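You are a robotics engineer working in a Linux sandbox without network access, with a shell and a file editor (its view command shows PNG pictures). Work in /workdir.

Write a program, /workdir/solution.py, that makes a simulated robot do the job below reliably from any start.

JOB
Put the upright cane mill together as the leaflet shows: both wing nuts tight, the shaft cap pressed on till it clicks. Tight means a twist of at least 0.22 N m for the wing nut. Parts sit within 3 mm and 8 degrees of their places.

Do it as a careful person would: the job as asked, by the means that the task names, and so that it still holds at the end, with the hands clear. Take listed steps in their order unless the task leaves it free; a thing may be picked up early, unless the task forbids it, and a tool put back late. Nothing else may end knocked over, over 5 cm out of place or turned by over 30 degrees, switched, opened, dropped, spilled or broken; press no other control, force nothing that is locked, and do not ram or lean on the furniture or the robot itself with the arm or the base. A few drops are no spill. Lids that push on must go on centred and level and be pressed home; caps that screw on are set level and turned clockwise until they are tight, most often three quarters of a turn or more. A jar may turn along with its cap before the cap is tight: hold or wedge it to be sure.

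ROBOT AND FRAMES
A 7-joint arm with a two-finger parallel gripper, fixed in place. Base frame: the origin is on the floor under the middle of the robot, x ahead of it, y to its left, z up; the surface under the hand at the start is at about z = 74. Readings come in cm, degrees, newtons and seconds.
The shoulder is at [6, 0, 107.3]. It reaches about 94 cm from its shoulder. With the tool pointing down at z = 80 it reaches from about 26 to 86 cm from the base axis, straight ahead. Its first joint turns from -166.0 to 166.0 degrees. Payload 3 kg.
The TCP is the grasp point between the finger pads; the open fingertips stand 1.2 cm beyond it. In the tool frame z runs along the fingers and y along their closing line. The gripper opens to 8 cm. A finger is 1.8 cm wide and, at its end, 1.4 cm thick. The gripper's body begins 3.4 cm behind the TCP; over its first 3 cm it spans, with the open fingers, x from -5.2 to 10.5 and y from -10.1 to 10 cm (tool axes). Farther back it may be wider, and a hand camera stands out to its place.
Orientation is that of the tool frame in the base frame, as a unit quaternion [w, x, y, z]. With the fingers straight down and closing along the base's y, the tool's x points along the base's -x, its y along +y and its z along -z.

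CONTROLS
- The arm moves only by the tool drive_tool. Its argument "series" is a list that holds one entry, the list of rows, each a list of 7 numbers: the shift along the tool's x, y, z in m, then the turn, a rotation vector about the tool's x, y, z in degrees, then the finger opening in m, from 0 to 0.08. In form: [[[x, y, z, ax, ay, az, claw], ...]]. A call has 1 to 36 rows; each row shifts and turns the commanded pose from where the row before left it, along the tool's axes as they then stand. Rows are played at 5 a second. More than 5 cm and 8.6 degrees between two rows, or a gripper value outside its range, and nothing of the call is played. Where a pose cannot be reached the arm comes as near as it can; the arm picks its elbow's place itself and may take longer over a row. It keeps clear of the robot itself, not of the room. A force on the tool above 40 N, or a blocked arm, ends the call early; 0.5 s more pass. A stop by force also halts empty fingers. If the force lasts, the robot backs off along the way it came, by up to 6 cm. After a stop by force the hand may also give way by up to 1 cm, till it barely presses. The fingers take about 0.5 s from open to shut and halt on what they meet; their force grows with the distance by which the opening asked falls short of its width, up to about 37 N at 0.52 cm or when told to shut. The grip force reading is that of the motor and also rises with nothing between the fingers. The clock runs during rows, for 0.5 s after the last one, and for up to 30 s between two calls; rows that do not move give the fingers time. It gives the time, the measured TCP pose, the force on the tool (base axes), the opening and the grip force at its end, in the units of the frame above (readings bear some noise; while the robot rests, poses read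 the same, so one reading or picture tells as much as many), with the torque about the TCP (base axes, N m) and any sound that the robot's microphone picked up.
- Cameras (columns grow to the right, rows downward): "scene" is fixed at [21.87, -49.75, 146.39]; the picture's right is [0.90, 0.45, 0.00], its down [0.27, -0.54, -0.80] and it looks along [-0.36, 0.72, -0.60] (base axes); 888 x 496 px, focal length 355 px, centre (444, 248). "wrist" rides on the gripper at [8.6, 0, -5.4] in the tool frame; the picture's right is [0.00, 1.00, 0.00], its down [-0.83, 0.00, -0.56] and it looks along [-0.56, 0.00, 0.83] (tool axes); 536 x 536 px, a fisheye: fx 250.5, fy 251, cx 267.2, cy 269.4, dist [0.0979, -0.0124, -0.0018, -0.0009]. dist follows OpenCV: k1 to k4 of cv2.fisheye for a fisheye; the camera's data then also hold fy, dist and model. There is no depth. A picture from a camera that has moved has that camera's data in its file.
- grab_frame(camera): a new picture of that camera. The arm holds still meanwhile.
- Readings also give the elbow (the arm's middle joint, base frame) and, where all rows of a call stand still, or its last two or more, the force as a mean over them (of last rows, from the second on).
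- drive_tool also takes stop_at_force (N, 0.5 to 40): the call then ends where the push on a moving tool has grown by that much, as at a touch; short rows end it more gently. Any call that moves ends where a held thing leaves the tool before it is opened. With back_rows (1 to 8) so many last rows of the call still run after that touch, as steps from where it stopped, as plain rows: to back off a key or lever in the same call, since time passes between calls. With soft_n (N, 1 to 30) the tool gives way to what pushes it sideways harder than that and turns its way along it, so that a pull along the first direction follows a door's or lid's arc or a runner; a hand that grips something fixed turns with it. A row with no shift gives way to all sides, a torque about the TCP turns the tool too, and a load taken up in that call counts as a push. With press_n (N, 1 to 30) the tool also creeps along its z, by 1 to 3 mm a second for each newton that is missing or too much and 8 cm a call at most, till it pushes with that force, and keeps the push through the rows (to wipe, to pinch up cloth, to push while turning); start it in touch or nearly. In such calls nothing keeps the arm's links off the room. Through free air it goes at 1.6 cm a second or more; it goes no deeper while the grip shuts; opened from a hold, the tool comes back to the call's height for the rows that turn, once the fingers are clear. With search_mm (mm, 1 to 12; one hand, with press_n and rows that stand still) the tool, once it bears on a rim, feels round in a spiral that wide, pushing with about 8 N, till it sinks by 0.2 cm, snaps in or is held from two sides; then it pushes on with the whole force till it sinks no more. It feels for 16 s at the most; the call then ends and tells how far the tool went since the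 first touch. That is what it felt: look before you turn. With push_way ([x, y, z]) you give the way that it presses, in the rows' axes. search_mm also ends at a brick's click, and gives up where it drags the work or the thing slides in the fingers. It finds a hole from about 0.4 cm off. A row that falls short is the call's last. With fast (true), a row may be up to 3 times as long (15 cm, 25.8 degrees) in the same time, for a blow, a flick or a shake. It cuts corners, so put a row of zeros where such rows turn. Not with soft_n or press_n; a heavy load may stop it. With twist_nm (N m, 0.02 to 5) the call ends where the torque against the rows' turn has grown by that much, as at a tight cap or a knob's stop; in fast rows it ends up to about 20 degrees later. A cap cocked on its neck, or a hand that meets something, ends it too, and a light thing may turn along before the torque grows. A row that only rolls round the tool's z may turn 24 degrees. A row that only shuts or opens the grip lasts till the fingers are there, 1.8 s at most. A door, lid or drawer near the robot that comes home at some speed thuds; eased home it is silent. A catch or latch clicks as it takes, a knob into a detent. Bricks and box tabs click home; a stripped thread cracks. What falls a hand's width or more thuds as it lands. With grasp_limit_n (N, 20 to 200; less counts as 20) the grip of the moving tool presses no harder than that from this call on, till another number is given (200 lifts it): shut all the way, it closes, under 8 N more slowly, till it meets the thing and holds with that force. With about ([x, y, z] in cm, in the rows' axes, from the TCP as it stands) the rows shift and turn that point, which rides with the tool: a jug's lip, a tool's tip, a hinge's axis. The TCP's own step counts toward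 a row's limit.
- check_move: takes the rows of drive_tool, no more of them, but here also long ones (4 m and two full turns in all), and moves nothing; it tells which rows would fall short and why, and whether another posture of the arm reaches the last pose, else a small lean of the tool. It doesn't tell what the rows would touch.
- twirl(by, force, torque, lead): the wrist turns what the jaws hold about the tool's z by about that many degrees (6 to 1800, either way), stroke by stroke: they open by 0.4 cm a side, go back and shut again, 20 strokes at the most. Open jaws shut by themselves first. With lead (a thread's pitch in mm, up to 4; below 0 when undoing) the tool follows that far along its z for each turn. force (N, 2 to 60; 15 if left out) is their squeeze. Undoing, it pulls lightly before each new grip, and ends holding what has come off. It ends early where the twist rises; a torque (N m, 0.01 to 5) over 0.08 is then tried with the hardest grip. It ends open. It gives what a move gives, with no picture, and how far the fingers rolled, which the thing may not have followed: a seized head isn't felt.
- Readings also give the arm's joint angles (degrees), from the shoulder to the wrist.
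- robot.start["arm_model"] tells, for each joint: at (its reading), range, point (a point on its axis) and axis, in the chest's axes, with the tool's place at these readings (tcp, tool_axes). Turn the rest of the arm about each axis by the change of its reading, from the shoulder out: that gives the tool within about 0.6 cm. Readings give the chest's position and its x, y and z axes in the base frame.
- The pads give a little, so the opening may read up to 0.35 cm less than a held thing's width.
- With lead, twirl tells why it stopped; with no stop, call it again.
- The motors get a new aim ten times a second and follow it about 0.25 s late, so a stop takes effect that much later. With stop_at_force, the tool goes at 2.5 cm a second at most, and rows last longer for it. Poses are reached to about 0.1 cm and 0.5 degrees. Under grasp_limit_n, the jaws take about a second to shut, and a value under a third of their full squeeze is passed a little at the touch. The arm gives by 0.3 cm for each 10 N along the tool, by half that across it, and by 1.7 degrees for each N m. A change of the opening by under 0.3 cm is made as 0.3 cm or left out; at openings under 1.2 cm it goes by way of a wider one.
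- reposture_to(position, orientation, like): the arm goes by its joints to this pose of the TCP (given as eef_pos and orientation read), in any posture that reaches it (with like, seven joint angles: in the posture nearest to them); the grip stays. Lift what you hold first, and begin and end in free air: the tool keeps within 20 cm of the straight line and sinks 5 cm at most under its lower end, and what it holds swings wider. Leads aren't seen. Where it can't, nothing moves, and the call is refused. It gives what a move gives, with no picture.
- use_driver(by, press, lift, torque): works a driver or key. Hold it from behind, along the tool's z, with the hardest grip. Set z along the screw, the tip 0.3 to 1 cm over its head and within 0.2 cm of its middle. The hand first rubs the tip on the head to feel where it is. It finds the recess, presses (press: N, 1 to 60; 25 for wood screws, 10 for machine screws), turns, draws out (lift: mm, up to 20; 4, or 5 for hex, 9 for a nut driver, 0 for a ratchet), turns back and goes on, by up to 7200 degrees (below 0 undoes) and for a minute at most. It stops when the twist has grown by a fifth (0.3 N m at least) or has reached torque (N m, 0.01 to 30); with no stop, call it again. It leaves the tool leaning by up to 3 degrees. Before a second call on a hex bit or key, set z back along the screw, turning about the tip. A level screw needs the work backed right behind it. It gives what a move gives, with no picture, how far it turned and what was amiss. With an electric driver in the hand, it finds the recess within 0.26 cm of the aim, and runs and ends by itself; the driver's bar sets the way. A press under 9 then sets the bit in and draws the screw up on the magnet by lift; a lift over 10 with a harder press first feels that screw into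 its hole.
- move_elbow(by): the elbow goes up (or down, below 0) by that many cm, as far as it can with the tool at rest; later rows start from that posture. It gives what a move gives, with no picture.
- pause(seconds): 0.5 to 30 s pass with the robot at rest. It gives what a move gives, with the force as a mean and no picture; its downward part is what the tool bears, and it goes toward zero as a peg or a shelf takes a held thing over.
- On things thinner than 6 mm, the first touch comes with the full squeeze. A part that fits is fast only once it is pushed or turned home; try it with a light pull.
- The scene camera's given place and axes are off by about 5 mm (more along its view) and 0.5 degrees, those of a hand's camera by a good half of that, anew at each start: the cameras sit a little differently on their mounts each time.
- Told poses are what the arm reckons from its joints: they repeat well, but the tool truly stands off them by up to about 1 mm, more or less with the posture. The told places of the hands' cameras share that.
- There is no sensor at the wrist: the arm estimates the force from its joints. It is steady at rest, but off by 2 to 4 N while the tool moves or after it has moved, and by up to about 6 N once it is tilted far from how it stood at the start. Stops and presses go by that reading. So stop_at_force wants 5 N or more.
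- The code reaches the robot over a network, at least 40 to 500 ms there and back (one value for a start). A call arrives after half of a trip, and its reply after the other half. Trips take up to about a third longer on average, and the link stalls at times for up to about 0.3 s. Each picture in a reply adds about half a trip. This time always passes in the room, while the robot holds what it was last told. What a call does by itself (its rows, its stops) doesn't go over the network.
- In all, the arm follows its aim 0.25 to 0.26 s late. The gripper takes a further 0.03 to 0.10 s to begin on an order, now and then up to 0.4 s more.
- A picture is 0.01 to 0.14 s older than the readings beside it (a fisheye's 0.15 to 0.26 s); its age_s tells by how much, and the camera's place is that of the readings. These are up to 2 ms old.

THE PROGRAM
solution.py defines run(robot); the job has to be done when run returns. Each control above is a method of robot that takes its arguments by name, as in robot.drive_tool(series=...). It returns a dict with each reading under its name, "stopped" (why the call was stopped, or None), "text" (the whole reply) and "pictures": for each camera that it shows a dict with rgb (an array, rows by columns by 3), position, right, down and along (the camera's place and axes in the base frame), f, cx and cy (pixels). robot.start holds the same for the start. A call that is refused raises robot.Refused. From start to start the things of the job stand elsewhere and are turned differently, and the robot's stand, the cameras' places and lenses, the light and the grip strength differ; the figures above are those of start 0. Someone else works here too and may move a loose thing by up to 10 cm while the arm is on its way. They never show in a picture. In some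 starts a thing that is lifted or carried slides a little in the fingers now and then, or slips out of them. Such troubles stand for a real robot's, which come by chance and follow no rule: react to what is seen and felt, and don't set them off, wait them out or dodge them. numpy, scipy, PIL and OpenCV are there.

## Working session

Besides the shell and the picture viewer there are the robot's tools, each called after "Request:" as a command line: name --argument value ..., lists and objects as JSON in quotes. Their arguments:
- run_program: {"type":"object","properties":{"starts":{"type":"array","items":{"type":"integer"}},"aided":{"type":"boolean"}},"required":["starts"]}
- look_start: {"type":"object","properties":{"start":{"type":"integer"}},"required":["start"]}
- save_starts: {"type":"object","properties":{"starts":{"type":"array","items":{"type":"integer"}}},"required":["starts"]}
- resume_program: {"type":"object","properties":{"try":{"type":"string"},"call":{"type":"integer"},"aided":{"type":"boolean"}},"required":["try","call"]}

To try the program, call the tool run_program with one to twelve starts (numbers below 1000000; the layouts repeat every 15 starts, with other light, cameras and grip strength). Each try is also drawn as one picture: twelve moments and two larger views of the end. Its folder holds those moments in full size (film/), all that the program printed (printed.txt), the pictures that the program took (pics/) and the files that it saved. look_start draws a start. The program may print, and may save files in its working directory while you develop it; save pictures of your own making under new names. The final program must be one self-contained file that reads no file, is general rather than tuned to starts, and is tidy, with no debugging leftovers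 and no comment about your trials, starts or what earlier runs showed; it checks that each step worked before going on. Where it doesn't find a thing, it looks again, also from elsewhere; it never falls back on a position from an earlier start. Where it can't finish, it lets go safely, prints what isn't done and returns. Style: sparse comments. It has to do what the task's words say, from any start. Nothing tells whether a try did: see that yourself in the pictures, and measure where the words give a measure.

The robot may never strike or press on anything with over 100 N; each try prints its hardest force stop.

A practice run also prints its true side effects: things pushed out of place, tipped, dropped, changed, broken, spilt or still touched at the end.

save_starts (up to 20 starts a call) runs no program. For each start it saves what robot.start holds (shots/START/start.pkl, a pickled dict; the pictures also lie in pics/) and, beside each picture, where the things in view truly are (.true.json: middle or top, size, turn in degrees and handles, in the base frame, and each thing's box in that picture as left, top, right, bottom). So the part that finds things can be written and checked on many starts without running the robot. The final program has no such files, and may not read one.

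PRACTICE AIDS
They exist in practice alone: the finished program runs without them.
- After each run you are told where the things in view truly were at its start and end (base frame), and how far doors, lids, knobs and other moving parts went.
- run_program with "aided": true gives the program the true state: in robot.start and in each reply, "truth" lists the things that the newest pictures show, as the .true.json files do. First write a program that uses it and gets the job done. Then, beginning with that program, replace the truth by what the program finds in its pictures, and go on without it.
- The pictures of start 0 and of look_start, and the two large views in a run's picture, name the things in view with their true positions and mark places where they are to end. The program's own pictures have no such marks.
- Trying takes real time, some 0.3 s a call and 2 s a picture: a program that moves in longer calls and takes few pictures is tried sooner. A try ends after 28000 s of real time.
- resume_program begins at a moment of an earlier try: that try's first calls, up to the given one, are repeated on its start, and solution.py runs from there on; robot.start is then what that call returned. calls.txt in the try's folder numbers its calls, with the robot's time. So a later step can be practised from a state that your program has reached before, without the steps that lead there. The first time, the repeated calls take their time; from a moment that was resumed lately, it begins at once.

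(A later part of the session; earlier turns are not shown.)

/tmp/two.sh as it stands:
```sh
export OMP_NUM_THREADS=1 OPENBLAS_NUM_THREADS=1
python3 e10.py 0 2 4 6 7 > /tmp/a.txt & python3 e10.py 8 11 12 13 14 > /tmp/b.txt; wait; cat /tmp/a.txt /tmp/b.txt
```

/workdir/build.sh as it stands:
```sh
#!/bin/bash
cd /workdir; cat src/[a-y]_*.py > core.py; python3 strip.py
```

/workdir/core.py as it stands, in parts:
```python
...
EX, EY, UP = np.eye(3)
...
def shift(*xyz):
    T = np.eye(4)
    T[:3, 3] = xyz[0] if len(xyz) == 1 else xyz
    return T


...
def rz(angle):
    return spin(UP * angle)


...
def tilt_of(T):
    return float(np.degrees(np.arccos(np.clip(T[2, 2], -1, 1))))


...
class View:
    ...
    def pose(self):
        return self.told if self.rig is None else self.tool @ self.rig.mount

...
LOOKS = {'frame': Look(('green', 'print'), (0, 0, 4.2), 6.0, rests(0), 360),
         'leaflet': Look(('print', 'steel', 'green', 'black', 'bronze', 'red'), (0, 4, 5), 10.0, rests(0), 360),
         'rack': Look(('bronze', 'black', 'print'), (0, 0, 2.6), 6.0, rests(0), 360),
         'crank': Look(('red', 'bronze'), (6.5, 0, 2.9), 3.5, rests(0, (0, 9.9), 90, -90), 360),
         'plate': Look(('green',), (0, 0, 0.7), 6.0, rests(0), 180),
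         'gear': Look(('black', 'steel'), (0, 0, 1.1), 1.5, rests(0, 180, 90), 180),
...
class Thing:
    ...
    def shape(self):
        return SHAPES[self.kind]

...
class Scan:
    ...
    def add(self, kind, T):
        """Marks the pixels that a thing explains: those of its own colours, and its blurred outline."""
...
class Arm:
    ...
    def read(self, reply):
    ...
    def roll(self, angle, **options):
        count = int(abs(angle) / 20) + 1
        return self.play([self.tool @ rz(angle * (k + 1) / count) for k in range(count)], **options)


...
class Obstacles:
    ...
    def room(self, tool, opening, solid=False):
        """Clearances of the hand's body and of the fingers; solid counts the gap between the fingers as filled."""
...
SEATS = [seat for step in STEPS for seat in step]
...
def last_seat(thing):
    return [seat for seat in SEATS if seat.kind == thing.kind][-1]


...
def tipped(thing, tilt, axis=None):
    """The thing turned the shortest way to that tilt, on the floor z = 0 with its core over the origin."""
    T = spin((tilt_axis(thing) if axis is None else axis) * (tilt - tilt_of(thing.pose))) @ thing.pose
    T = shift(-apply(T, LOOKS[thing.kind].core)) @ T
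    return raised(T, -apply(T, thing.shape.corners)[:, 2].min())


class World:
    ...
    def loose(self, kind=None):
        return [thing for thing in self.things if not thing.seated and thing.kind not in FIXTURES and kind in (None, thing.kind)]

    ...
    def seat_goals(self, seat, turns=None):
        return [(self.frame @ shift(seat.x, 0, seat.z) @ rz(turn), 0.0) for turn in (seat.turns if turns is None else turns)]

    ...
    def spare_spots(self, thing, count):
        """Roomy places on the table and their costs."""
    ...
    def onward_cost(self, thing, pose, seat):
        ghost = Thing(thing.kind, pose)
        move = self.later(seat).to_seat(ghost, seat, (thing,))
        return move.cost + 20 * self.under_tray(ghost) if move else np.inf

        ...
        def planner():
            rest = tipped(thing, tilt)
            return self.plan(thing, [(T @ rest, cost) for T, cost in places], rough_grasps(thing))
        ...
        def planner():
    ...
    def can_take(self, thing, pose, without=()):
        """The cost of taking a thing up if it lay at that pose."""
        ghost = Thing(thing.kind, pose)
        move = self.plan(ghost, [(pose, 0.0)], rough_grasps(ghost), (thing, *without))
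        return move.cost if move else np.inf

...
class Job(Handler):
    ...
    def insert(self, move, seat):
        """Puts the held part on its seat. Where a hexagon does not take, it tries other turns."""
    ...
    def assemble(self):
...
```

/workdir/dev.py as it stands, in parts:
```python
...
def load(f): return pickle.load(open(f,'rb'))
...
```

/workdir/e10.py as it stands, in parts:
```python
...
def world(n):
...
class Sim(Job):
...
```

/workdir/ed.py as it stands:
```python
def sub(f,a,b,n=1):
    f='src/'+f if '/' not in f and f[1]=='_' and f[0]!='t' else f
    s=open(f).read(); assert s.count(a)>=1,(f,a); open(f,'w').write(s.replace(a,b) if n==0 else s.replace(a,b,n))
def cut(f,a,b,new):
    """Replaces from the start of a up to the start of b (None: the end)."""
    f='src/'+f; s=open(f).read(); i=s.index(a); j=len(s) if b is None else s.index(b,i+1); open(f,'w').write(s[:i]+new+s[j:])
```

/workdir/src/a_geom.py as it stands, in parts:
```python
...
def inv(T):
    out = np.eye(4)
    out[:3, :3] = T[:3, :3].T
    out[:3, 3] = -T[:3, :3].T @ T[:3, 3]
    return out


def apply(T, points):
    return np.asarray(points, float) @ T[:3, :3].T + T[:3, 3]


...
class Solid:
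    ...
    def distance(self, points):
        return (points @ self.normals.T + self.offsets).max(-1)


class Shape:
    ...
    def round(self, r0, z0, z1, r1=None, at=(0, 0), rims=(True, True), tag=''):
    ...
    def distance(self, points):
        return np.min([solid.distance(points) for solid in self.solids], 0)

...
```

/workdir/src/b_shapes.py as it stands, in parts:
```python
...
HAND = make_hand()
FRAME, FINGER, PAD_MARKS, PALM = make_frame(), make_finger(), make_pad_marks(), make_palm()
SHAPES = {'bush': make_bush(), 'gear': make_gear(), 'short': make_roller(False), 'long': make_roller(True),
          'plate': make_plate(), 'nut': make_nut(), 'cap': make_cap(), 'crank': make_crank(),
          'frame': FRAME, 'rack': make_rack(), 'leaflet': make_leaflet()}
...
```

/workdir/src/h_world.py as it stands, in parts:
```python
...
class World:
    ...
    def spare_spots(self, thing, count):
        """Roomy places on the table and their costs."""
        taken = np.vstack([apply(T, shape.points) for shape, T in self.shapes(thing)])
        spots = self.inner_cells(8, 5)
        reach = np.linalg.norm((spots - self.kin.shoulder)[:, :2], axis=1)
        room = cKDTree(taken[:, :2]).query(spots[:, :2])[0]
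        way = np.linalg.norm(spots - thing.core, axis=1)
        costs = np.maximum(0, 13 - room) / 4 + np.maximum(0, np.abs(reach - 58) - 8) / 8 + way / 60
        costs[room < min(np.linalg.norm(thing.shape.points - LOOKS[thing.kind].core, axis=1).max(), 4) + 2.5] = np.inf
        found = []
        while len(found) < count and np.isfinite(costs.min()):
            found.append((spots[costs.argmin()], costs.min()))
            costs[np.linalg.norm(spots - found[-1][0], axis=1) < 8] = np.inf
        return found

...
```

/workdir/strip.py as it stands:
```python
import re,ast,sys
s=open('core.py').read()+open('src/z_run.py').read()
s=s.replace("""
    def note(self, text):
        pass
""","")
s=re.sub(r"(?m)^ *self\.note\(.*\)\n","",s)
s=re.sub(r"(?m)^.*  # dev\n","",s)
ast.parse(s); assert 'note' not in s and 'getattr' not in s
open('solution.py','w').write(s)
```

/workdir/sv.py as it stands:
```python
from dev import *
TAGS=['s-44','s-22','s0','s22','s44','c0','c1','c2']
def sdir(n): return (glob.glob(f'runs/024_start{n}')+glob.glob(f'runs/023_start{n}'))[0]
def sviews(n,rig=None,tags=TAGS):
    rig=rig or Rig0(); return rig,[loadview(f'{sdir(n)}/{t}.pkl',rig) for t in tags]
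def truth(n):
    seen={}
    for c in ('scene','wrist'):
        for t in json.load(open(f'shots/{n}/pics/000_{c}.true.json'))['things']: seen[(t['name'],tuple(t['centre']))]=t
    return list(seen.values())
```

Request:
resume_program --try "043_start143" --call 317

```text
start 143: the program ran to its end; ended at 758 s after 10 calls; force stops 0; side effects: none; picture: runs/045_start143/film.png
truly, at the start (base frame, cm): bronze bush middle [40.8, 0.5, 75.1], turned 173.0 degrees; bronze bush middle [41.1, -23.4, 75.1], turned -28.0 degrees; bronze bush middle [74.6, -26.3, 75.1], turned 12.0 degrees; bronze bush middle [48.1, -33.1, 75.1], turned 124.0 degrees; bronze bush middle [48.8, -19.1, 75.1], turned -122.0 degrees; bronze bush middle [58.1, -14.8, 75.1], turned 180.0 degrees; short roller middle [76.3, 34.1, 80.5], turned -68.0 degrees; black gear middle [49.0, -11.0, 75.1], turned -146.0 degrees; long drive roller middle [39.6, 19.0, 82.6], turned -111.0 degrees; black gear middle [68.3, -4.9, 75.1], turned -19.0 degrees; short roller middle [72.6, 19.9, 80.5], turned -12.0 degrees; black gear middle [59.1, -6.5, 75.1], turned -126.0 degrees; green bridge plate middle [48.6, 8.9, 74.7], turned 91.0 degrees; red crank middle [45.7, 46.2, 81.4], turned -93.0 degrees; wing nut middle [68.7, 10.0, 74.7], turned 7.0 degrees; wing nut middle [79.2, -11.4, 74.7], turned -87.0 degrees
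truly, at the end (base frame, cm): bronze bush middle [40.8, 0.5, 75.1], turned 173.0 degrees; bronze bush middle [41.1, -23.4, 75.1], turned -28.0 degrees; bronze bush middle [58.1, -14.8, 75.1], turned 180.0 degrees; short roller middle [61.9, 8.9, 84.9], turned -25.0 degrees; black gear middle [62.0, 19.1, 87.5], turned -26.0 degrees; long drive roller middle [62.0, 14.0, 87.0], turned -150.0 degrees; black gear middle [61.9, 8.9, 87.5], turned -26.0 degrees; short roller middle [62.0, 19.1, 84.9], turned 95.0 degrees; black gear middle [62.0, 14.0, 87.5], turned -90.0 degrees; green bridge plate middle [48.6, 8.9, 74.7], turned 91.0 degrees; wing nut middle [69.4, -20.2, 74.8], turned 27.0 degrees; wing nut middle [79.2, -11.4, 74.7], turned -87.0 degrees; black shaft cap middle [59.8, -28.3, 75.0], turned -85.0 degrees
tool [[-0.02, 1.0, -0.0, 48.78], [0.94, 0.02, 0.34, 6.79], [0.34, 0.0, -0.94, 76.83]] [  9.5  22.1  -0.4 142.8  60.6  23.1  40.2] 5.88
0 [48.8   6.79 76.64] off 0.0 F [-1.3 -0.2 -2.9] M [ 0.14 -0.14  0.04] [  9.3  22.5  -0.2 142.7  61.   23.   39.8] [0.65 2.23] 7.95 
1 [48.8   6.8  76.42] off 0.0 F [-0.9  0.7 -3.1] M [ 0.02 -0.08  0.04] [  9.2  22.8  -0.1 142.5  61.3  22.8  39.4] [0.65 2.18] 7.82 
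2 [48.68  6.8  76.23] off 0.0 F [-1.2  0.  -2.6] M [ 0.07 -0.12  0.  ] [  9.1  23.1   0.1 142.5  61.8  22.6  39. ] [0.74 2.24] 7.76 
3 [48.78  6.78 76.05] off 0.0 F [ 0.5 -1.2 -1.7] M [0.16 0.07 0.08] [  9.   23.6   0.2 142.1  62.   22.5  38.7] [0.62 2.14] 7.52 
4 [48.79  6.8  75.85] off 0.0 F [ 0.5 -0.3 -1.9] M [0.01 0.01 0.17] [  8.9  23.9   0.3 142.   62.3  22.4  38.4] [0.57 2.03] 7.43 
5 [48.8   6.77 75.68] off 0.52 F [-2.9 -0.5  3.6] M [-0.05 -0.58  0.12] [  8.7  24.2   0.7 141.9  63.2  21.8  37.4] [0.64 0.39] 7.32 
6 [48.85  6.74 75.61] off 0.91 F [-2.1 -0.4  4.6] M [-0.16 -0.59  0.1 ] [  8.6  24.3   1.  141.9  63.8  21.2  36.8] [0.63 0.1 ] 7.29 
7 [48.86  6.75 75.57] off 1.17 F [-3.   0.3 11.4] M [-0.34 -1.17  0.1 ] [  8.2  24.4   1.4 141.8  64.7  21.1  35.8] [ 0.63 -0.1 ] 7.2 
ok | seated 9 troubles 0 pics 1 cpu 1 MB 275
```

```bash
cd /workdir && sed -n '/^TABLE/,/^def plate/p' src/b_shapes.py | head -75; sed -n '/The finger on the +y/,$p' src/b_shapes.py; sed -n '/^class Bundle\|^class Solids/,/^class Obstacles/p' src/f_plan.py
```

```text
TABLE = 74.0
PITCH = 5.1
POST_X = 11.5
TRAY_Z = 3.6
BOSS_Z = 5.6
POST_Z = 14.8
STUD_Z = 17.8
RACK_Z = 2.6
TEETH = 14


def rounded_box(x, y, radius, steps=5):
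    return np.vstack([ring(radius, 4 * steps, phase=90 * k)[:steps + 1, :2] + [sx * (x - radius), sy * (y - radius)]
                      for k, (sx, sy) in enumerate([(1, 1), (-1, 1), (-1, -1), (1, -1)])])


def hexagon(flats):
    return ring(flats / np.sqrt(3), 6, phase=30)


def make_frame():
    """x runs to the right as seen from the spout, which lies on the -y side."""
    s = Shape(0.3, 0.6)
    tray = rounded_box(13.7, 5.0, 2.0)
    for sign in (-1, 1):
        s.body(cuboid((-12, 12), (4.7 * sign, 5.0 * sign), (3.2, TRAY_Z + 0.75)))
        s.body(cuboid((13.25 * sign, 13.7 * sign), (-3.5, 3.5), (3.2, TRAY_Z + 0.75)))
        s.body(cuboid((9.9 * sign, 12.6 * sign), (-8.1, 8.1), (0, 0.55)))
        s.body(np.vstack([cuboid((10.4 * sign, 12.1 * sign), (-y, y), (z,)) for y, z in ((6.4, 0.55), (4.6, 3.2))]))
    s.body(cuboid((-1.4, 1.4), (-8.8, -4.5), (2.6, 4.0)))
    s.body(np.vstack([np.c_[tray, np.full(len(tray), z)] for z in (3.2, TRAY_Z)]))
    s.outline(rounded_box(13.4, 5.0, 2.0), TRAY_Z + 0.8, tag='tray')
    for x in (-PITCH, 0, PITCH):
        s.round(1.79, TRAY_Z, BOSS_Z, at=(x, 0), rims=(False, True), tag=f'boss{x}')
        s.circle(1.075, BOSS_Z - 0.03, at=(x, 0), tag=f'bore{x}')
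    for x in (-POST_X, POST_X):
        s.round(1.3, TRAY_Z, POST_Z, 1.1, at=(x, 0), rims=(False, True), tag=f'post{x}')
        s.round(0.39, POST_Z, STUD_Z - 0.15, at=(x, 0), rims=(False, False), tag=f'stud{x}')
        s.round(0.39, STUD_Z - 0.15, STUD_Z, 0.3, at=(x, 0), rims=(False, True), tag=f'studtip{x}')
    return s


def make_bush():
    s = Shape()
    s.round(1.0, 0.06, 1.4, rims=(True, False), tag='barrel')
    s.round(1.48, 1.4, 2.18, tag='flange')
    s.circle(0.78, 2.2, tag='bore')
    return s


def make_gear():
    s = Shape()
    tooth = np.array([[2.1, -0.27], [2.5, -0.23], [2.85, -0.07], [2.85, 0.07], [2.5, 0.23], [2.1, 0.27]])
    teeth = [apply(rz(k * 360 / TEETH), np.c_[tooth, np.zeros(6)]) for k in range(TEETH)]
    s.prism(np.vstack(teeth), 0, 1.2, solid=False, uprights=False, tag='teeth')
    s.body(np.vstack([ring(2.12, 20), ring(2.12, 20, 1.2)]))
    for t in teeth:
        s.body(np.vstack([t, t + UP * 1.2]))
    s.round(1.35, 1.2, 2.2, rims=(False, True), tag='hub')
    s.outline(hexagon(1.7), 2.2, walls=False, tag='hex')
    return s


def make_roller(long):
    s = Shape(0.2)
    s.round(0.69, 0.1, 2.0, rims=(False, False), tag='stub')
    s.round(2.43, 2.05, 7.83, tag='drum')
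    s.prism(hexagon(1.55), 7.85, 9.8, tag='hex')
    if long:
        s.round(0.69, 9.8, 12.4, rims=(False, True), tag='journal')
        s.prism(hexagon(1.1), 12.5, 15.5, tag='drive')
        s.round(0.4, 15.5, 17.05, rims=(False, False), tag='tip')
        s.round(0.4, 17.05, 17.2, 0.27, rims=(False, True), tag='tipend')
    else:
        s.round(0.69, 9.8, 12.9, rims=(False, False), tag='journal')
    """The finger on the +y side, its pad's face at y = 0."""
    s = Shape()
    s.body(cuboid((-0.92, 0.92), (0, 1.5), (-0.62, 1.22)))
    s.body(np.vstack([cuboid((-0.92, 0.92), (0.75, 1.6), (-0.55,)), cuboid((-1.08, 1.08), (1.6, 2.7), (-2.5,))]))
    s.body(cuboid((-1.08, 1.08), (0.9, 2.7), (-4.0, -2.5)))
    return s


def make_pad_marks():
    """The edges of the two pads with the fingers wide open."""
    s = Shape(0.06)
    for flip in (1, -1):
        for a, b, face in (((0.87, 0.15, 0.9), (0.87, 0.75, 0.9), EX), ((0.87, 0.93, -0.4), (0.87, 0.93, 0.75), EX),
                           ((0.87, 1.45, -0.4), (0.87, 1.45, 0.75), EX), ((-0.83, 0.15, -0.58), (-0.83, 0.65, -0.58), EX),
                           ((-0.65, 0.8, -0.58), (0.65, 0.8, -0.58), -UP)):
            s.line(*(np.array([a, b]) + 4 * EY) * [1, flip, 1], face)
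    return s


def make_palm():
    s = Shape()
    s.body(np.vstack([cuboid((-1.6, 1.6), (-9.6, 9.6), (-3.6,)), cuboid((-2.2, 2.2), (-10.3, 10.3), (-4.8,)),
                      cuboid((-2.7, 2.7), (-10.3, 10.3), (-11.0,))]))
    return s


def make_hand():
    """All that is fixed to the tool, apart from the fingers."""
    s = make_palm()
    s.body(cuboid((-5.25, -2.5), (-1.7, 1.7), (-8.6, -4.7)))
    s.body(apply(shift(9.2, 0, -6.9) @ ry(-34), cuboid((-1.35, 1.35), (-1.35, 1.35), (-1.3, 1.3))))
    s.body(np.vstack([cuboid((2.5,), (-0.6, 0.6), (-10.5, -9.0)), cuboid((8.5,), (-0.6, 0.6), (-8.2, -6.6))]))
    s.body(cuboid((-4.2, 4.2), (-10.3, 10.8), (-16.5, -11.5)))
    s.body(np.vstack([ring(5.0, 8, -11.0), ring(5.5, 8, -27.0)]))
    return s


HAND = make_hand()
FRAME, FINGER, PAD_MARKS, PALM = make_frame(), make_finger(), make_pad_marks(), make_palm()
SHAPES = {'bush': make_bush(), 'gear': make_gear(), 'short': make_roller(False), 'long': make_roller(True),
          'plate': make_plate(), 'nut': make_nut(), 'cap': make_cap(), 'crank': make_crank(),
          'frame': FRAME, 'rack': make_rack(), 'leaflet': make_leaflet()}


def finger_poses(tool, opening):
    return [tool @ rz(turn) @ shift(0, opening / 2, 0) for turn in (0, 180)]

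class Solids:
    """Distances from many points to several convex bodies at once."""

    def __init__(self, shape):
        self.planes = np.vstack([np.c_[s.normals, s.offsets] for s in shape.solids]).astype(np.float32)
        self.ends = np.cumsum([0] + [len(s.offsets) for s in shape.solids])
        self.corners = np.vstack([s.corners for s in shape.solids])

    def distance(self, points):
        if not len(points):
            return np.inf
        d = self.planes[:, :3] @ points.T.astype(np.float32) + self.planes[:, 3:]
        return float(min(d[a:b].max(0).min() for a, b in zip(self.ends, self.ends[1:])))


HAND_SOLIDS, FINGER_SOLIDS = Solids(HAND), Solids(FINGER)


class Obstacles:
```

View /workdir/runs/045_start143/film.png

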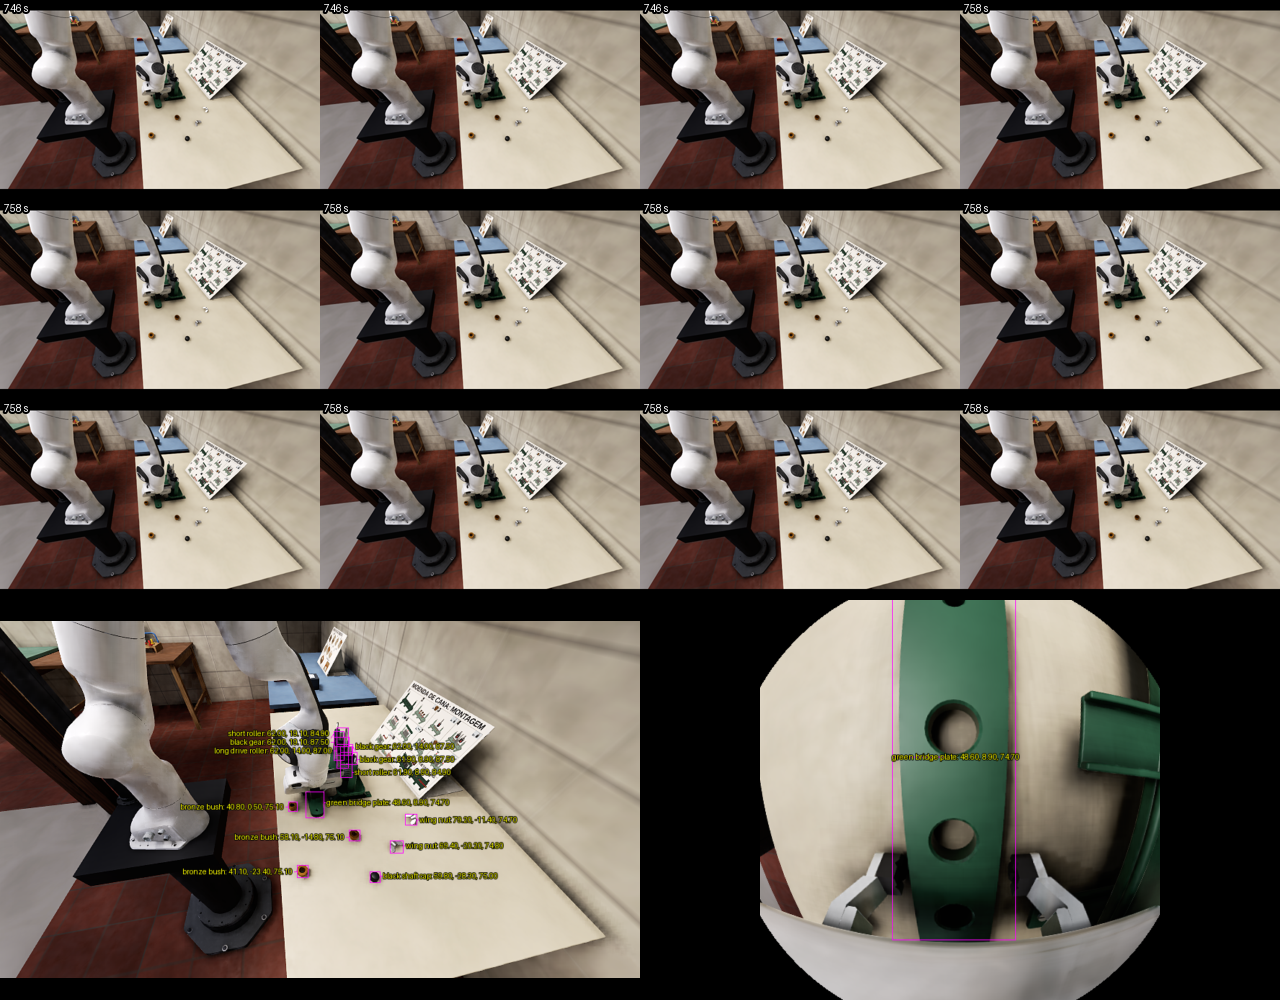

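```bash
cd /workdir && cat > e47.py <<'E'
from dev import *
p=load('runs/043_start143/v082.pkl'); F=p['things'][0][1]; print(F)
tool=np.array([[-0.02,1.0,0,48.8],[0.94,0.02,0.34,6.77],[0.34,0,-0.94,75.68],[0,0,0,1]]); tool[:3,:3]=Rotation.from_matrix(tool[:3,:3]).as_matrix()
for k,T,_,_ in p['things']:
    P=apply(T,SHAPES[k].points); d=HAND.distance(apply(inv(tool),P)); i=d.argmin()
    if d[i]<2: print(k,d[i],P[i],apply(inv(T),P[i]),apply(inv(tool),P[i]))
P=FRAME.points; m=(abs(P[:,1]+4.85)<0.3)&(abs(P[:,0]-10)<1); print(P[m].round(2))
E
python3 e47.py; sed -n '/def points/,/def edges/p' src/b_shapes.py src/a_geom.py | head -24; sed -n '/^class Solid/,/def line/p' src/a_geom.py
```

```text
[[-0.     1.     0.    61.97 ]
 [-1.    -0.     0.    13.978]
 [ 0.     0.     1.    73.991]
 [ 0.     0.     0.     1.   ]]
frame 0.5751392446862329 [57.268  4.053 77.901] [ 9.926 -4.7    3.91 ] [-1.964  8.422 -3.041]
gear 0.5406015854476749 [59.792  7.598 87.594] [-1.379 -2.098  1.2  ] [  4.617  11.046 -10.959]
bush 1.7985984244431092 [60.651  8.215 80.371] [-1.197  0.87   2.18 ] [ 2.724 11.893 -3.961]
short 0.6516322992961356 [59.715  7.826 81.02 ] [ 0.853 -2.259  2.628] [ 2.597 10.952 -4.7  ]
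[[ 9.9  -4.86  0.  ]
 [ 9.9  -4.86  0.3 ]
 [ 9.33 -4.97  3.2 ]
 [ 9.33 -4.7   3.55]
 [ 9.33 -4.7   3.91]
 [ 9.95 -4.86  0.  ]
 [ 9.9  -4.86  0.51]
 [10.4  -4.87  0.92]
 [10.4  -5.06  1.81]
 [10.4  -5.02  2.59]
 [ 9.93 -4.97  3.2 ]
 [ 9.93 -4.7   3.55]
 [ 9.93 -4.7   3.91]
 [10.54 -4.86  0.  ]
 [10.54 -4.86  0.55]
 [10.53 -5.02  2.59]
 [10.52 -4.98  3.2 ]
 [10.52 -4.7   3.55]
 [10.52 -4.7   3.91]]
    def points(self):
        """Points all over the surface."""
        points = []
        for face in (face for solid in self.solids for face in solid.faces):
            n = int(np.linalg.norm(face - np.roll(face, 1, 0), axis=1).max() / 0.3) + 1
            i, j = np.nonzero(np.add.outer(np.arange(n + 1), np.arange(n + 1)) <= n)
            points.append(np.stack([i, j, n - i - j], 1) / n @ face)
        points = np.vstack(points)
        points = points[self.distance(points) > -0.05]
        return points[np.unique(np.round(points / self.grain), axis=0, return_index=True)[1]]

    def contour(self, eye):
        """Points, tangents and tags of the edges and silhouettes seen from eye."""
        rays = unit(eye - self.edges[:, 0])
        facing = np.maximum((rays * self.edges[:, 2]).sum(1), (rays * self.edges[:, 3]).sum(1)) > 0.05
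        points, tangents, tags = [self.edges[facing, 0]], [self.edges[facing, 1]], [self.tags[facing]]
        for at, r0, z0, r1, z1, tag in self.cones:
            e = eye - at
            cosine = (r0 + (r1 - r0) * (e[2] - z0) / (z1 - z0)) / (np.hypot(e[0], e[1]) + 1e-9)
            if abs(cosine) < 0.95:
                n = max(1, round((z1 - z0) / self.spacing))
                t = (np.arange(n)[:, None] + 0.5) / n
                for sign in (-1, 1):
                    out = toward(heading(e) + sign * np.degrees(np.arccos(cosine)))
class Solid:
    """A convex body."""

    def __init__(self, points):
        hull = ConvexHull(points)
        planes = np.unique(np.round(hull.equations, 4), axis=0)
        self.normals, self.offsets = planes[:, :3], planes[:, 3]
        self.corners, self.faces = hull.points[hull.vertices], hull.points[hull.simplices]
        self.centre = (self.corners.min(0) + self.corners.max(0)) / 2
        self.radius = np.linalg.norm(self.corners - self.centre, axis=1).max()

    def distance(self, points):
        return (points @ self.normals.T + self.offsets).max(-1)


class Shape:
    """A union of convex bodies with the edges that a camera sees on it."""

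    def __init__(self, spacing=0.15, grain=0.35):
        self.spacing, self.grain = spacing, grain
        self.solids, self.cones = [], []
        self.edges = np.zeros((0, 4, 3))
        self.tags = np.zeros(0, object)

    def _add(self, points, tangents, one, other, tag):
        new = np.stack(np.broadcast_arrays(points, tangents, one, other), 1)
        self.edges = np.concatenate([self.edges, new])
        self.tags = np.concatenate([self.tags, [tag] * len(new)])

    def body(self, points):
        self.solids.append(Solid(points))

    def line(self, a, b, one, other=None, tag=''):
```

```bash
cd /workdir && grep -n "\.points" src/*.py | grep -v "self.points" | cut -c1-190; grep -n "Shape(" src/*.py; cat > e48.py <<'E'
from dev import *
def fine(s):
    points=[]
    for face in (face for solid in s.solids for face in solid.faces):
        n=int(np.linalg.norm(face-np.roll(face,1,0),axis=1).max()/0.15)+1
        i,j=np.nonzero(np.add.outer(np.arange(n+1),np.arange(n+1))<=n)
        points.append(np.stack([i,j,n-i-j],1)/n@face)
    P=np.vstack(points); P=P[s.distance(P)>-0.05]
    return P[np.unique(np.round(P/0.1),axis=0,return_index=True)[1]]
for k,s in SHAPES.items():
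    P=fine(s); Q=s.points; t=cKDTree(Q)
    out=[]
    for d in (UP,EX,-EX,EY,-EY):
        near=t.query_ball_point(P,1.3)
        lack=np.array([p@d-(Q[n]@d).max() if n else 9 for p,n in zip(P,near)])
        out.append('%.2f/%.2f'%(np.percentile(lack,99),lack.max()))
    print(k,len(Q),s.grain,out)
E
python3 e48.py; head -c 1500 e45.py; echo; head -c 1200 e10.py; cat two.sh
```

```text
src/a_geom.py:127:        self.corners, self.faces = hull.points[hull.vertices], hull.points[hull.simplices]
src/d_find.py:143:    shape, inside, beside = SHAPES[kind], SHAPES[kind].points, np.zeros((0, 3))
src/d_find.py:273:        points = apply(T, SHAPES[kind].points[::2])
src/f_plan.py:53:        local = local[((local > shape.points.min(0) - 3) & (local < shape.points.max(0) + 3)).all(1)]
src/f_plan.py:57:        return min(self.gap_to(shape, T), apply(T, shape.points)[:, 2].min() - self.table)
src/g_grasps.py:37:    floor = apply(T, SHAPES['nut'].points)[:, 2].min()
src/g_grasps.py:60:    points, grasps = apply(nut.pose, nut.shape.points), []
src/g_grasps.py:77:        x, y, z = apply(inv(tool), thing.shape.points).T
src/g_grasps.py:85:    points, own, grasps = apply(thing.pose, thing.shape.points), Obstacles([(thing.shape, thing.pose)], -np.inf), []
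src/g_grasps.py:106:    points = apply(thing.pose, thing.shape.points)
src/g_grasps.py:127:    points, grasps = apply(thing.pose, thing.shape.points) - thing.core, []
src/h_world.py:91:        local = apply(inv(self.frame) @ thing.pose, thing.shape.points)
src/h_world.py:115:        taken = np.vstack([apply(T, shape.points) for shape, T in self.shapes(thing)])
src/h_world.py:121:        costs[room < min(np.linalg.norm(thing.shape.points - LOOKS[thing.kind].core, axis=1).max(), 4) + 2.5] = np.inf
src/h_world.py:258:        taken, points = cKDTree(others.points[:, :2]), apply(thing.pose, thing.shape.points)
src/b_shapes.py:26:    s = Shape(0.3, 0.6)
src/b_shapes.py:47:    s = Shape()
src/b_shapes.py:55:    s = Shape()
src/b_shapes.py:68:    s = Shape(0.2)
src/b_shapes.py:84:    s = Shape(0.3)
src/b_shapes.py:93:    s = Shape(0.12)
src/b_shapes.py:103:    s = Shape()
src/b_shapes.py:112:    s = Shape(0.25)
src/b_shapes.py:122:    s = Shape(0.5, 0.8)
src/b_shapes.py:131:    s = Shape(0.8, 1.0)
src/b_shapes.py:140:    s = Shape()
src/b_shapes.py:149:    s = Shape(0.06)
src/b_shapes.py:159:    s = Shape()
src/h_world.py:29:    shape = Shape(grain=0.5)
bush 279 0.35 ['0.00/0.00', '-0.02/0.00', '-0.02/0.00', '-0.03/0.00', '-0.02/0.00']
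gear 708 0.35 ['0.00/0.00', '-0.16/0.10', '-0.17/0.06', '-0.10/0.00', '-0.07/0.00']
short 1561 0.35 ['0.07/0.20', '-0.01/0.00', '-0.01/0.03', '-0.01/0.03', '-0.01/0.00']
long 1688 0.35 ['0.00/0.15', '0.00/0.00', '-0.00/0.03', '-0.01/0.07', '-0.01/0.07']
plate 2810 0.35 ['0.00/0.00', '-0.19/0.00', '-0.18/0.00', '0.00/0.00', '0.00/0.00']
nut 160 0.35 ['0.01/0.03', '-0.02/0.00', '-0.02/0.00', '0.34/0.34', '0.00/0.00']
cap 228 0.35 ['0.00/0.00', '-0.06/0.00', '-0.06/0.00', '-0.06/0.00', '-0.05/0.00']
crank 1406 0.35 ['0.00/0.00', '-0.02/0.00', '-0.01/0.02', '0.00/0.00', '0.00/0.00']
frame 3734 0.6 ['0.44/0.44', '0.00/0.02', '0.00/0.07', '0.11/0.30', '0.07/0.30']
rack 1877 0.8 ['0.03/0.58', '0.00/0.24', '0.00/0.23', '0.00/0.38', '0.00/0.29']
leaflet 3637 1.0 ['0.53/0.92', '0.00/0.63', '0.00/0.63', '0.49/0.55', '-0.01/0.37']
# offline: parts that came to rest against the frame, the rack or the leaflet
from e32 import *
SMALL=[k for k,s in enumerate(SEATS) if s.kind in ('bush','gear','nut','cap')]
def case2(i):
    rng=np.random.default_rng(1000+i); n=int(rng.integers(15)); things,cells,on=pickle.loads(base(n))
    w=World(Kinematics(load(f'shots/{n}/start.pkl'))); w.things=[Thing(k,T) for k,T in things]; w.cells,w.on_table=cells,on
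    k=int(rng.choice(SMALL)); seat=SEATS[k]
    near=lambda kind: min(w.loose(kind),key=lambda t:gap(t.pose,w.frame))
    for s in SEATS[:k]:
        t=near(s.kind); t.pose=w.seat_goals(s)[0][0]; t.seated=t.tight=True
    thing=near(seat.kind); rest=RESTS[seat.kind][rng.integers(len(RESTS[seat.kind]))]
    what=('frame','frame','frame','leaflet')[i%4]; ob=next(t for t in w.things if t.kind==what)
    inner=cKDTree(w.inner_cells(0.5)[:,:2]); others=w.obstacles(thing)
    for _ in range(5000):
        p=apply(ob.pose,[rng.uniform(-24,24),rng.uniform(-15,15),0]); T=shift(*p[:2],74)@rz(rng.uniform(0,360))@resting(seat.kind,*rest)
        P=apply(T,thing.shape.points); d=ob.shape.distance(apply(inv(ob.pose),P)).min()
        if not 0<d<(1.7 if what=='frame' else 0.7) or inner.query(p[:2])[0]>CELL: continue
        q=apply(inv(w.frame),p)
        if abs(q[0])<13.5 and abs(q[1])<4.6 or np.linalg.norm(q[:2])>32 or what=='leaflet' and apply(inv(ob.pose),p)[1]>3: continue
        if i%4<2 and not (abs(q[1])<6.8 and abs(q[0])<15.5): continue
        if others.near(T).gap_to(thing
from sv import *
import sys,time
def world(n):
    w=World(Kinematics(load(f'shots/{n}/start.pkl'))); found,mount,out=load(f'v/found{n}.pkl')
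    w.things=[Thing(k,T) for k,T in found]
    az=heading(w.frame[:3,3]-[6,0,0]); xs,ys=np.arange(-75,75,CELL),np.arange(18,98,CELL)
    w.cells=apply(shift(6,0,74)@rz(az-90),np.stack(np.broadcast_arrays(xs[None],ys[:,None],0.),-1))
    w.on_table=Solid(np.vstack([out-UP*9,out+UP*9])).distance(w.cells)<0
    nuts=[t for t in truth(n) if 'nut' in t['name']]
    for t,u in zip(w.loose('nut'),nuts): t.pose=shift(*u['centre'][:2],74)@rz(u['yaw'])@resting('nut',117,0)
    for t in w.loose('cap'): t.pose=shift(*t.core[:2],74)
    if n in (3,13,14):
        from e12 import rworld,rviews
        d=glob.glob(f'runs/02[56]_start{n}')[0]; _,w2,rig,W=rworld(d); vs=rviews(d,rig); t=w2.loose('long')[0]
        for doubt in (.8,.4): refit(t,best_views(vs,t.core,w2.shapes(t),7),w2.shapes(t),doubt)
        w.loose('long')[0].pose=t.pose
    return w
class Sim(Job):
    def __init__(s,w): s.world,s.kin,s.log=w,w.kin,[]
    def attempt(s,thing,action,planner=None):
        if planner is None: thing.tight=True; return
        name=getattr(action,'func',action)._#!/bin/bash
export OMP_NUM_THREADS=1 OPENBLAS_NUM_THREADS=1
(python3 $1 0 > /tmp/a.txt 2>&1 & python3 $1 1 > /tmp/b.txt 2>&1; wait); cat /tmp/a.txt /tmp/b.txt | sort
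```

```bash
cd /workdir && tail -n +14 e10.py | cut -c1-220; tail -5 e45.py | cut -c1-220; ./build.sh; cp core.py /tmp/core_old.py; (time ./two.sh e10.py) > /tmp/e10_old.txt 2>&1; cut -c1-330 /tmp/e10_old.txt
```

```text
        d=glob.glob(f'runs/02[56]_start{n}')[0]; _,w2,rig,W=rworld(d); vs=rviews(d,rig); t=w2.loose('long')[0]
        for doubt in (.8,.4): refit(t,best_views(vs,t.core,w2.shapes(t),7),w2.shapes(t),doubt)
        w.loose('long')[0].pose=t.pose
    return w
class Sim(Job):
    def __init__(s,w): s.world,s.kin,s.log=w,w.kin,[]
    def attempt(s,thing,action,planner=None):
        if planner is None: thing.tight=True; return
        name=getattr(action,'func',action).__name__; m=planner(); A=thing.pose@m.grasp.tool; B=m.goal@m.grasp.tool
        if name!='mount' or m.cost>3.5 or tilt_of(thing.pose)>5 and thing.kind!='nut':
            s.log.append('%s %s %.1f(%.0f>%.0f%s)'%(name[0].upper(),thing.kind,m.cost,180-tilt_of(A),180-tilt_of(B),' pinch' if m.grasp.rough else ''))
        thing.seated=name=='mount' and not(thing.kind in ROLLERS and tilt_of(thing.pose)>40); thing.pose=shift(tug_way(A))@thing.pose if name=='tug' else m.goal; thing.drags+=name in('drag','tug')
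    def tighten(s,n): pass
if __name__=='__main__':
  for n in map(int,sys.argv[1:]):
    s=Sim(world(n)); t0=time.time()
    try: s.assemble()
    except Trouble as e: s.log.append('FAIL '+str(e))
    print(n,'t%.0f'%(time.time()-t0),' | '.join(s.log),flush=True)
    ids=map(int,sys.argv[2:]) if len(sys.argv)>2 else [i for i in range(64) if (i//4)%2==int(sys.argv[1])]
    for i in ids:
        n,w,thing,seat,ob=case2(i); t0=time.time(); at=apply(inv(ob.pose),thing.core)[:2].round(1); tilt=tilt_of(thing.pose); r=np.linalg.norm((thing.core-w.kin.shoulder)[:2])
        log=solve1(w,thing,seat)
        print('%3d L%d %s#%d %s %s r%.0f tilt %.0f t%.0f'%(i,n,seat.kind,SEATS.index(seat),ob.kind,at,r,tilt,time.time()-t0),' | '.join(log),flush=True)
0 t63 D nut 2.9(0>0) | F nut 4.8(0>0 pinch)
1 t80 F long 4.4(12>12) | M long 1.6(36>54) | M nut 3.5(30>87)

real	1m20.685s
user	2m22.373s
sys	0m0.441s
```

```bash
cd /workdir && cat > all15.sh <<'E'
#!/bin/bash
export OMP_NUM_THREADS=1 OPENBLAS_NUM_THREADS=1
(python3 e10.py 0 2 4 6 8 10 12 14 > /tmp/a.txt 2>&1 & python3 e10.py 1 3 5 7 9 11 13 > /tmp/b.txt 2>&1; wait); cat /tmp/a.txt /tmp/b.txt | sort -n
E
chmod +x all15.sh; nproc; ./all15.sh > /tmp/e10_old.txt; cut -c1-330 /tmp/e10_old.txt
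```

```text
2
Still running in the background as job /tmp/bash_jobs.1000/485e090c96de (pid 8910).
```

```bash
cd /workdir && cut -c1-330 /tmp/e10_old.txt; cat > /tmp/p.py <<'E'
from ed import sub
sub('a_geom.py', '''        """Points all over the surface."""''', '''        """Points all over the surface; a coarse grain keeps the highest and outermost of each cell."""''')
sub('a_geom.py', '''        points = points[self.distance(points) > -0.05]
''', '''        points = points[self.distance(points) > -0.05]
        if self.grain > 0.5:
            points = points[np.argsort(-points[:, 2] - 0.3 * np.abs(points[:, :2]).sum(1))]
''')
E
PYTHONPATH=. python3 /tmp/p.py; ./build.sh; python3 e48.py | tail -3; python3 e47.py | sed -n 5,8p; (./all15.sh > /tmp/e10_new.txt &) 
```

```text
0 t64 D nut 2.9(0>0) | F nut 4.8(0>0 pinch)
1 t84 F long 4.4(12>12) | M long 1.6(36>54) | M nut 3.5(30>87)
2 t115 F gear 1.6(0>0) | F nut 5.0(0>0) | F short 2.8(20>20) | F long 9.8(6>6) | M long 4.4(12>78)
3 t50 M long 0.2(14>0) | F nut 2.4(0>0)
4 t45 F nut 5.9(0>0 pinch)
5 t56 F nut 2.6(20>20)
6 t51 F nut 3.6(0>0 pinch)
7 t147 D bush 9.5(15>15) | F nut 3.6(15>15 pinch) | F short 4.0(6>6) | M short 1.2(36>54)
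8 t94 F short 1.4(0>0) | T nut 0.9(15>15 pinch) | F nut 3.9(15>15 pinch) | M plate 3.9(20>20) | F nut 2.5(0>0)
9 t47 M gear 3.7(40>40) | F nut 2.3(0>0)
10 t107 F short 4.2(6>6) | M short 1.7(36>54)
11 t50 F nut 3.7(30>30 pinch)
12 t55 F nut 3.6(15>15 pinch) | F nut 2.2(0>0)
13 t58 F nut 2.9(0>0 pinch) | M long 1.6(2>60)
14 t83 D plate 4.4(0>0) | F nut 3.9(15>15 pinch) | M long 0.8(6>20)
frame 3734 0.6 ['0.00/0.00', '0.00/0.14', '0.00/0.14', '0.00/0.06', '0.00/0.06']
rack 1877 0.8 ['0.00/0.00', '0.00/0.17', '0.00/0.17', '0.00/0.14', '0.00/0.14']
leaflet 3637 1.0 ['0.00/0.20', '0.00/0.54', '0.00/0.54', '-0.00/0.08', '0.04/0.24']
frame 0.2466333556734157 [56.968  4.349 78.341] [ 9.63 -5.    4.35] [-1.53   8.129 -3.353]
gear 0.5406015854476749 [59.792  7.598 87.594] [-1.379 -2.098  1.2  ] [  4.617  11.046 -10.959]
bush 1.7985984244431092 [60.651  8.215 80.371] [-1.197  0.87   2.18 ] [ 2.724 11.893 -3.961]
short 0.6516322992961356 [59.715  7.826 81.02 ] [ 0.853 -2.259  2.628] [ 2.597 10.952 -4.7  ]
```

```bash
sleep 560; cat /tmp/a.txt /tmp/b.txt | sort -n | cut -c1-330
```

```text
0 t71 D nut 3.0(0>0) | F nut 4.7(0>0 pinch)
1 t90 F long 4.4(12>12) | M long 1.6(36>54) | M nut 3.5(30>87)
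2 t117 F gear 1.6(0>0) | F nut 5.1(0>0) | F short 2.8(20>20) | F long 9.8(6>6) | M long 4.4(12>78) | M gear 3.6(40>40)
3 t54 M long 0.2(14>0) | F nut 2.4(0>0)
4 t44 F nut 6.7(0>0 pinch)
5 t53 F nut 2.6(20>20)
6 t55 F nut 3.6(0>0 pinch)
7 t271 F plate 7.2(20>20) | F short 1.7(0>0) | D bush 4.0(0>0) | D nut 4.3(15>15) | D nut 3.6(0>0) | F nut 5.2(0>0 pinch) | F nut 10.3(0>0 pinch) | F short 4.0(6>6) | M short 1.2(36>54)
8 t115 F plate 5.7(0>0) | F short 1.6(0>0) | T nut 1.0(15>15 pinch) | F nut 4.8(15>15 pinch) | F nut 2.5(0>0)
9 t47 M gear 3.7(40>40) | F nut 2.3(0>0)
10 t100 F short 4.2(6>6) | M short 1.7(36>54)
12 t56 F nut 3.6(15>15 pinch) | F nut 2.2(0>0)
```

```bash
sleep 150; cd /workdir; tail -4 /tmp/e10_new.txt | cut -c1-300; cat > e49.py <<'E'
from e10 import *
class S2(Sim):
    def attempt(s,thing,action,planner=None):
        if planner:
            m=planner(); w=s.world; A=thing.pose@m.grasp.tool
            name=getattr(action,'func',action).__name__
            if name!='mount' or m.cost>3:
                rooms={t.kind:np.round(Obstacles([(t.shape,t.pose)],-99).room(A,m.grasp.opening),2) for t in w.things if t is not thing}
                print(name,thing.kind,apply(inv(w.frame),thing.core).round(1),'->',apply(inv(w.frame)@m.goal,LOOKS[thing.kind].core).round(1),'%.1f tilt %.0f'%(m.cost,180-tilt_of(A)),{k:v.tolist() for k,v in rooms.items() if min(v)<1.3},flush=True)
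        Sim.attempt(s,thing,action,planner)
s=S2(world(int(sys.argv[1]))); print([(t.kind,apply(inv(s.world.frame),t.core).round(1)[:2].tolist()) for t in s.world.things]); s.assemble()
E
export OMP_NUM_THREADS=1 OPENBLAS_NUM_THREADS=1; mkdir -p /tmp/old; cp /tmp/core_old.py /tmp/old/core.py; (python3 -c "
import sys; sys.path.insert(0,'/tmp/old'); import core; sys.path.pop(0); sys.argv=['e49','7']; exec(open('e49.py').read())" > /tmp/o7.txt 2>&1 & python3 e49.py 7 > /tmp/n7.txt 2>&1; wait); cat /tmp/o7.txt; echo; tail -n +2 /tmp/n7.txt
```

```text
11 t51 F nut 3.7(30>30 pinch)
12 t56 F nut 3.6(15>15 pinch) | F nut 2.2(0>0)
13 t57 F nut 2.9(0>0 pinch) | M long 1.6(2>60)
14 t85 D plate 4.4(0>0) | F nut 3.9(15>15 pinch) | M long 0.8(6>20)
[('frame', [0.0, 0.0]), ('leaflet', [1.5, 24.2]), ('rack', [-32.5, -8.9]), ('crank', [-33.9, -14.9]), ('plate', [-1.8, -19.4]), ('gear', [24.4, -6.9]), ('gear', [28.7, 12.8]), ('gear', [19.3, -18.9]), ('bush', [13.7, -11.3]), ('bush', [4.1, -6.3]), ('bush', [41.5, 5.3]), ('bush', [26.5, -19.3]), ('bush', [49.2, -2.0]), ('bush', [44.3, 14.8]), ('cap', [23.4, 5.6]), ('long', [-44.4, 9.6]), ('short', [-4.5, -9.7]), ('short', [-36.9, 9.5]), ('nut', [33.0, -22.1]), ('nut', [17.3, 6.4])]
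drag bush [ 4.1 -6.3  1.3] -> [ 5.2 -9.   1.3] 9.5 tilt 15 {'frame': [0.89, 0.25], 'bush': [0.35, inf]}
fetch nut [17.3  6.4  0.7] -> [36.1  0.7  0.7] 3.6 tilt 15 {}
fetch short [-36.9   9.5   2.4] -> [-22.8  11.5   2.4] 4.0 tilt 6 {}
mount bush [ 26.5 -19.3   1.3] -> [ 0.   0.  16.2] 3.2 tilt 40 {}

fetch plate [ -1.8 -19.4   0.7] -> [36.1  0.7  0.7] 7.2 tilt 20 {'frame': [1.09, inf]}
fetch short [-4.5 -9.7  4.9] -> [ 46.6 -15.1   4.9] 1.7 tilt 0 {}
drag bush [ 4.1 -6.3  1.3] -> [  4.1 -16.3   1.3] 4.0 tilt 0 {'frame': [1.37, 0.69]}
drag nut [17.3  6.4  0.7] -> [19.6 11.9  0.7] 4.3 tilt 15 {}
drag nut [19.6 11.9  0.7] -> [17.7 12.7  0.7] 3.6 tilt 0 {}
fetch nut [17.7 12.7  0.7] -> [ 3.8 12.6  0.7] 5.2 tilt 0 {}
fetch nut [ 3.8 12.6  0.7] -> [ 3.8 12.6  0.7] 10.3 tilt 0 {'leaflet': [0.78, inf]}
fetch short [-36.9   9.5   2.4] -> [-22.8  11.5   2.4] 4.0 tilt 6 {}
mount bush [  4.1 -16.3   1.3] -> [ 0.   0.  16.2] 3.0 tilt 40 {}
```

```bash
cd /workdir; cat > e50.py <<'E'
from e10 import *
w=world(7); F=w.frame; L=lambda p: apply(inv(F),p).round(1)
def near(kind,xy): return min(w.loose(kind),key=lambda t:np.linalg.norm(L(t.core)[:2]-xy))
def put(t,xy): t.pose=shift(*(apply(F,np.array([*xy,0]))-t.core)[:2],0)@t.pose
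pl=w.loose('plate')[0]; put(pl,(36.1,0.7)); put(near('short',(-4.5,-9.7)),(46.6,-15.1)); put(near('bush',(4,-6)),(4.1,-16.3))
for s,xy in zip(SEATS[:3],[(13.7,-11.3),(41.5,5.3),(49.2,-2)]):
    t=near('bush',xy); t.pose=w.seat_goals(s)[0][0]; t.seated=True
nut=near('nut',(17.3,6.4)); seat=last_seat(nut); tilt=tilt_of(nut.pose)
print(w.can_take(nut,nut.pose))
for spot,c in w.spare_spots(nut,6):
    t0=time.time(); print(L(spot),round(c,2),round(np.linalg.norm((spot-w.kin.shoulder)[:2])),[round(w.onward_cost(nut,shift(spot)@rz(a)@tipped(nut,tilt),seat),1) for a in range(0,360,30)],round(time.time()-t0),flush=True)
E
python3 e50.py
```

```text
2.2056323007844343
[56.6 -6.1  0. ] 1.45 62 [np.float64(1.0), np.float64(2.1), np.float64(3.2), np.float64(2.5), np.float64(0.9), np.float64(0.9), np.float64(0.9), np.float64(0.9), np.float64(0.9), np.float64(0.9), np.float64(0.9), np.float64(0.9)] 3
[ 3.8 12.6  0. ] 1.61 64 [inf, inf, inf, inf, inf, inf, inf, inf, inf, np.float64(5.0), inf, inf] 2
[18.4 12.4  0. ] 1.69 64 [inf, inf, inf, inf, inf, inf, np.float64(1.4), inf, inf, inf, inf, inf] 2
[-4.4 12.4  0. ] 1.89 66 [inf, inf, inf, inf, inf, inf, inf, inf, inf, np.float64(3.6), np.float64(5.0), inf] 2
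[38.7 -9.   0. ] 1.95 49 [np.float64(0.9), np.float64(2.1), np.float64(3.5), np.float64(3.7), np.float64(2.2), np.float64(0.9), np.float64(0.9), np.float64(0.9), np.float64(0.9), np.float64(0.9), np.float64(0.9), np.float64(0.9)] 3
[37.8  9.5  0. ] 2.04 65 [np.float64(0.9), np.float64(1.0), np.float64(2.4), np.float64(2.7), np.float64(1.7), np.float64(0.9), np.float64(0.9), np.float64(0.9), np.float64(0.9), np.float64(0.9), np.float64(0.9), np.float64(0.9)] 3
```

```bash
cd /workdir; cat > /tmp/p.py <<'E'
from ed import sub
sub('h_world.py', """        costs = np.maximum(0, 13 - room) / 4 + np.maximum(0, np.abs(reach - 58) - 8) / 8 + way / 60
""", """        costs = np.maximum(0, 13 - room) / 4 + np.maximum(0, np.abs(reach - 58) - 8) / 8 + way / 60
        for tall in self.things:
            if tall.kind in ('frame', 'leaflet'):
                costs += np.maximum(0, 12 - tall.shape.distance(apply(inv(tall.pose), spots + 4 * UP))) / 4
""")
E
PYTHONPATH=. python3 /tmp/p.py; ./build.sh; sed -n '/def distance/,/def hides/p' src/a_geom.py | tail -22; ./all15.sh > /tmp/e10_new2.txt; cut -c1-300 /tmp/e10_new2.txt
```

```text
    def contour(self, eye):
        """Points, tangents and tags of the edges and silhouettes seen from eye."""
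        rays = unit(eye - self.edges[:, 0])
        facing = np.maximum((rays * self.edges[:, 2]).sum(1), (rays * self.edges[:, 3]).sum(1)) > 0.05
        points, tangents, tags = [self.edges[facing, 0]], [self.edges[facing, 1]], [self.tags[facing]]
        for at, r0, z0, r1, z1, tag in self.cones:
            e = eye - at
            cosine = (r0 + (r1 - r0) * (e[2] - z0) / (z1 - z0)) / (np.hypot(e[0], e[1]) + 1e-9)
            if abs(cosine) < 0.95:
                n = max(1, round((z1 - z0) / self.spacing))
                t = (np.arange(n)[:, None] + 0.5) / n
                for sign in (-1, 1):
                    out = toward(heading(e) + sign * np.degrees(np.arccos(cosine)))
                    a, b = at + out * r0 + UP * z0, at + out * r1 + UP * z1
                    points.append(a + t * (b - a))
                    tangents.append(np.tile(unit(b - a), (n, 1)))
                    tags.append(np.array([tag + ' wall'] * n, object))
        points, tangents, tags = np.vstack(points), np.vstack(tangents), np.concatenate(tags)
        seen = ~self.hides(points, eye)
        return points[seen], tangents[seen], tags[seen]
Still running in the background as job /tmp/bash_jobs.1000/d08ed65db1db (pid 9150).
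```

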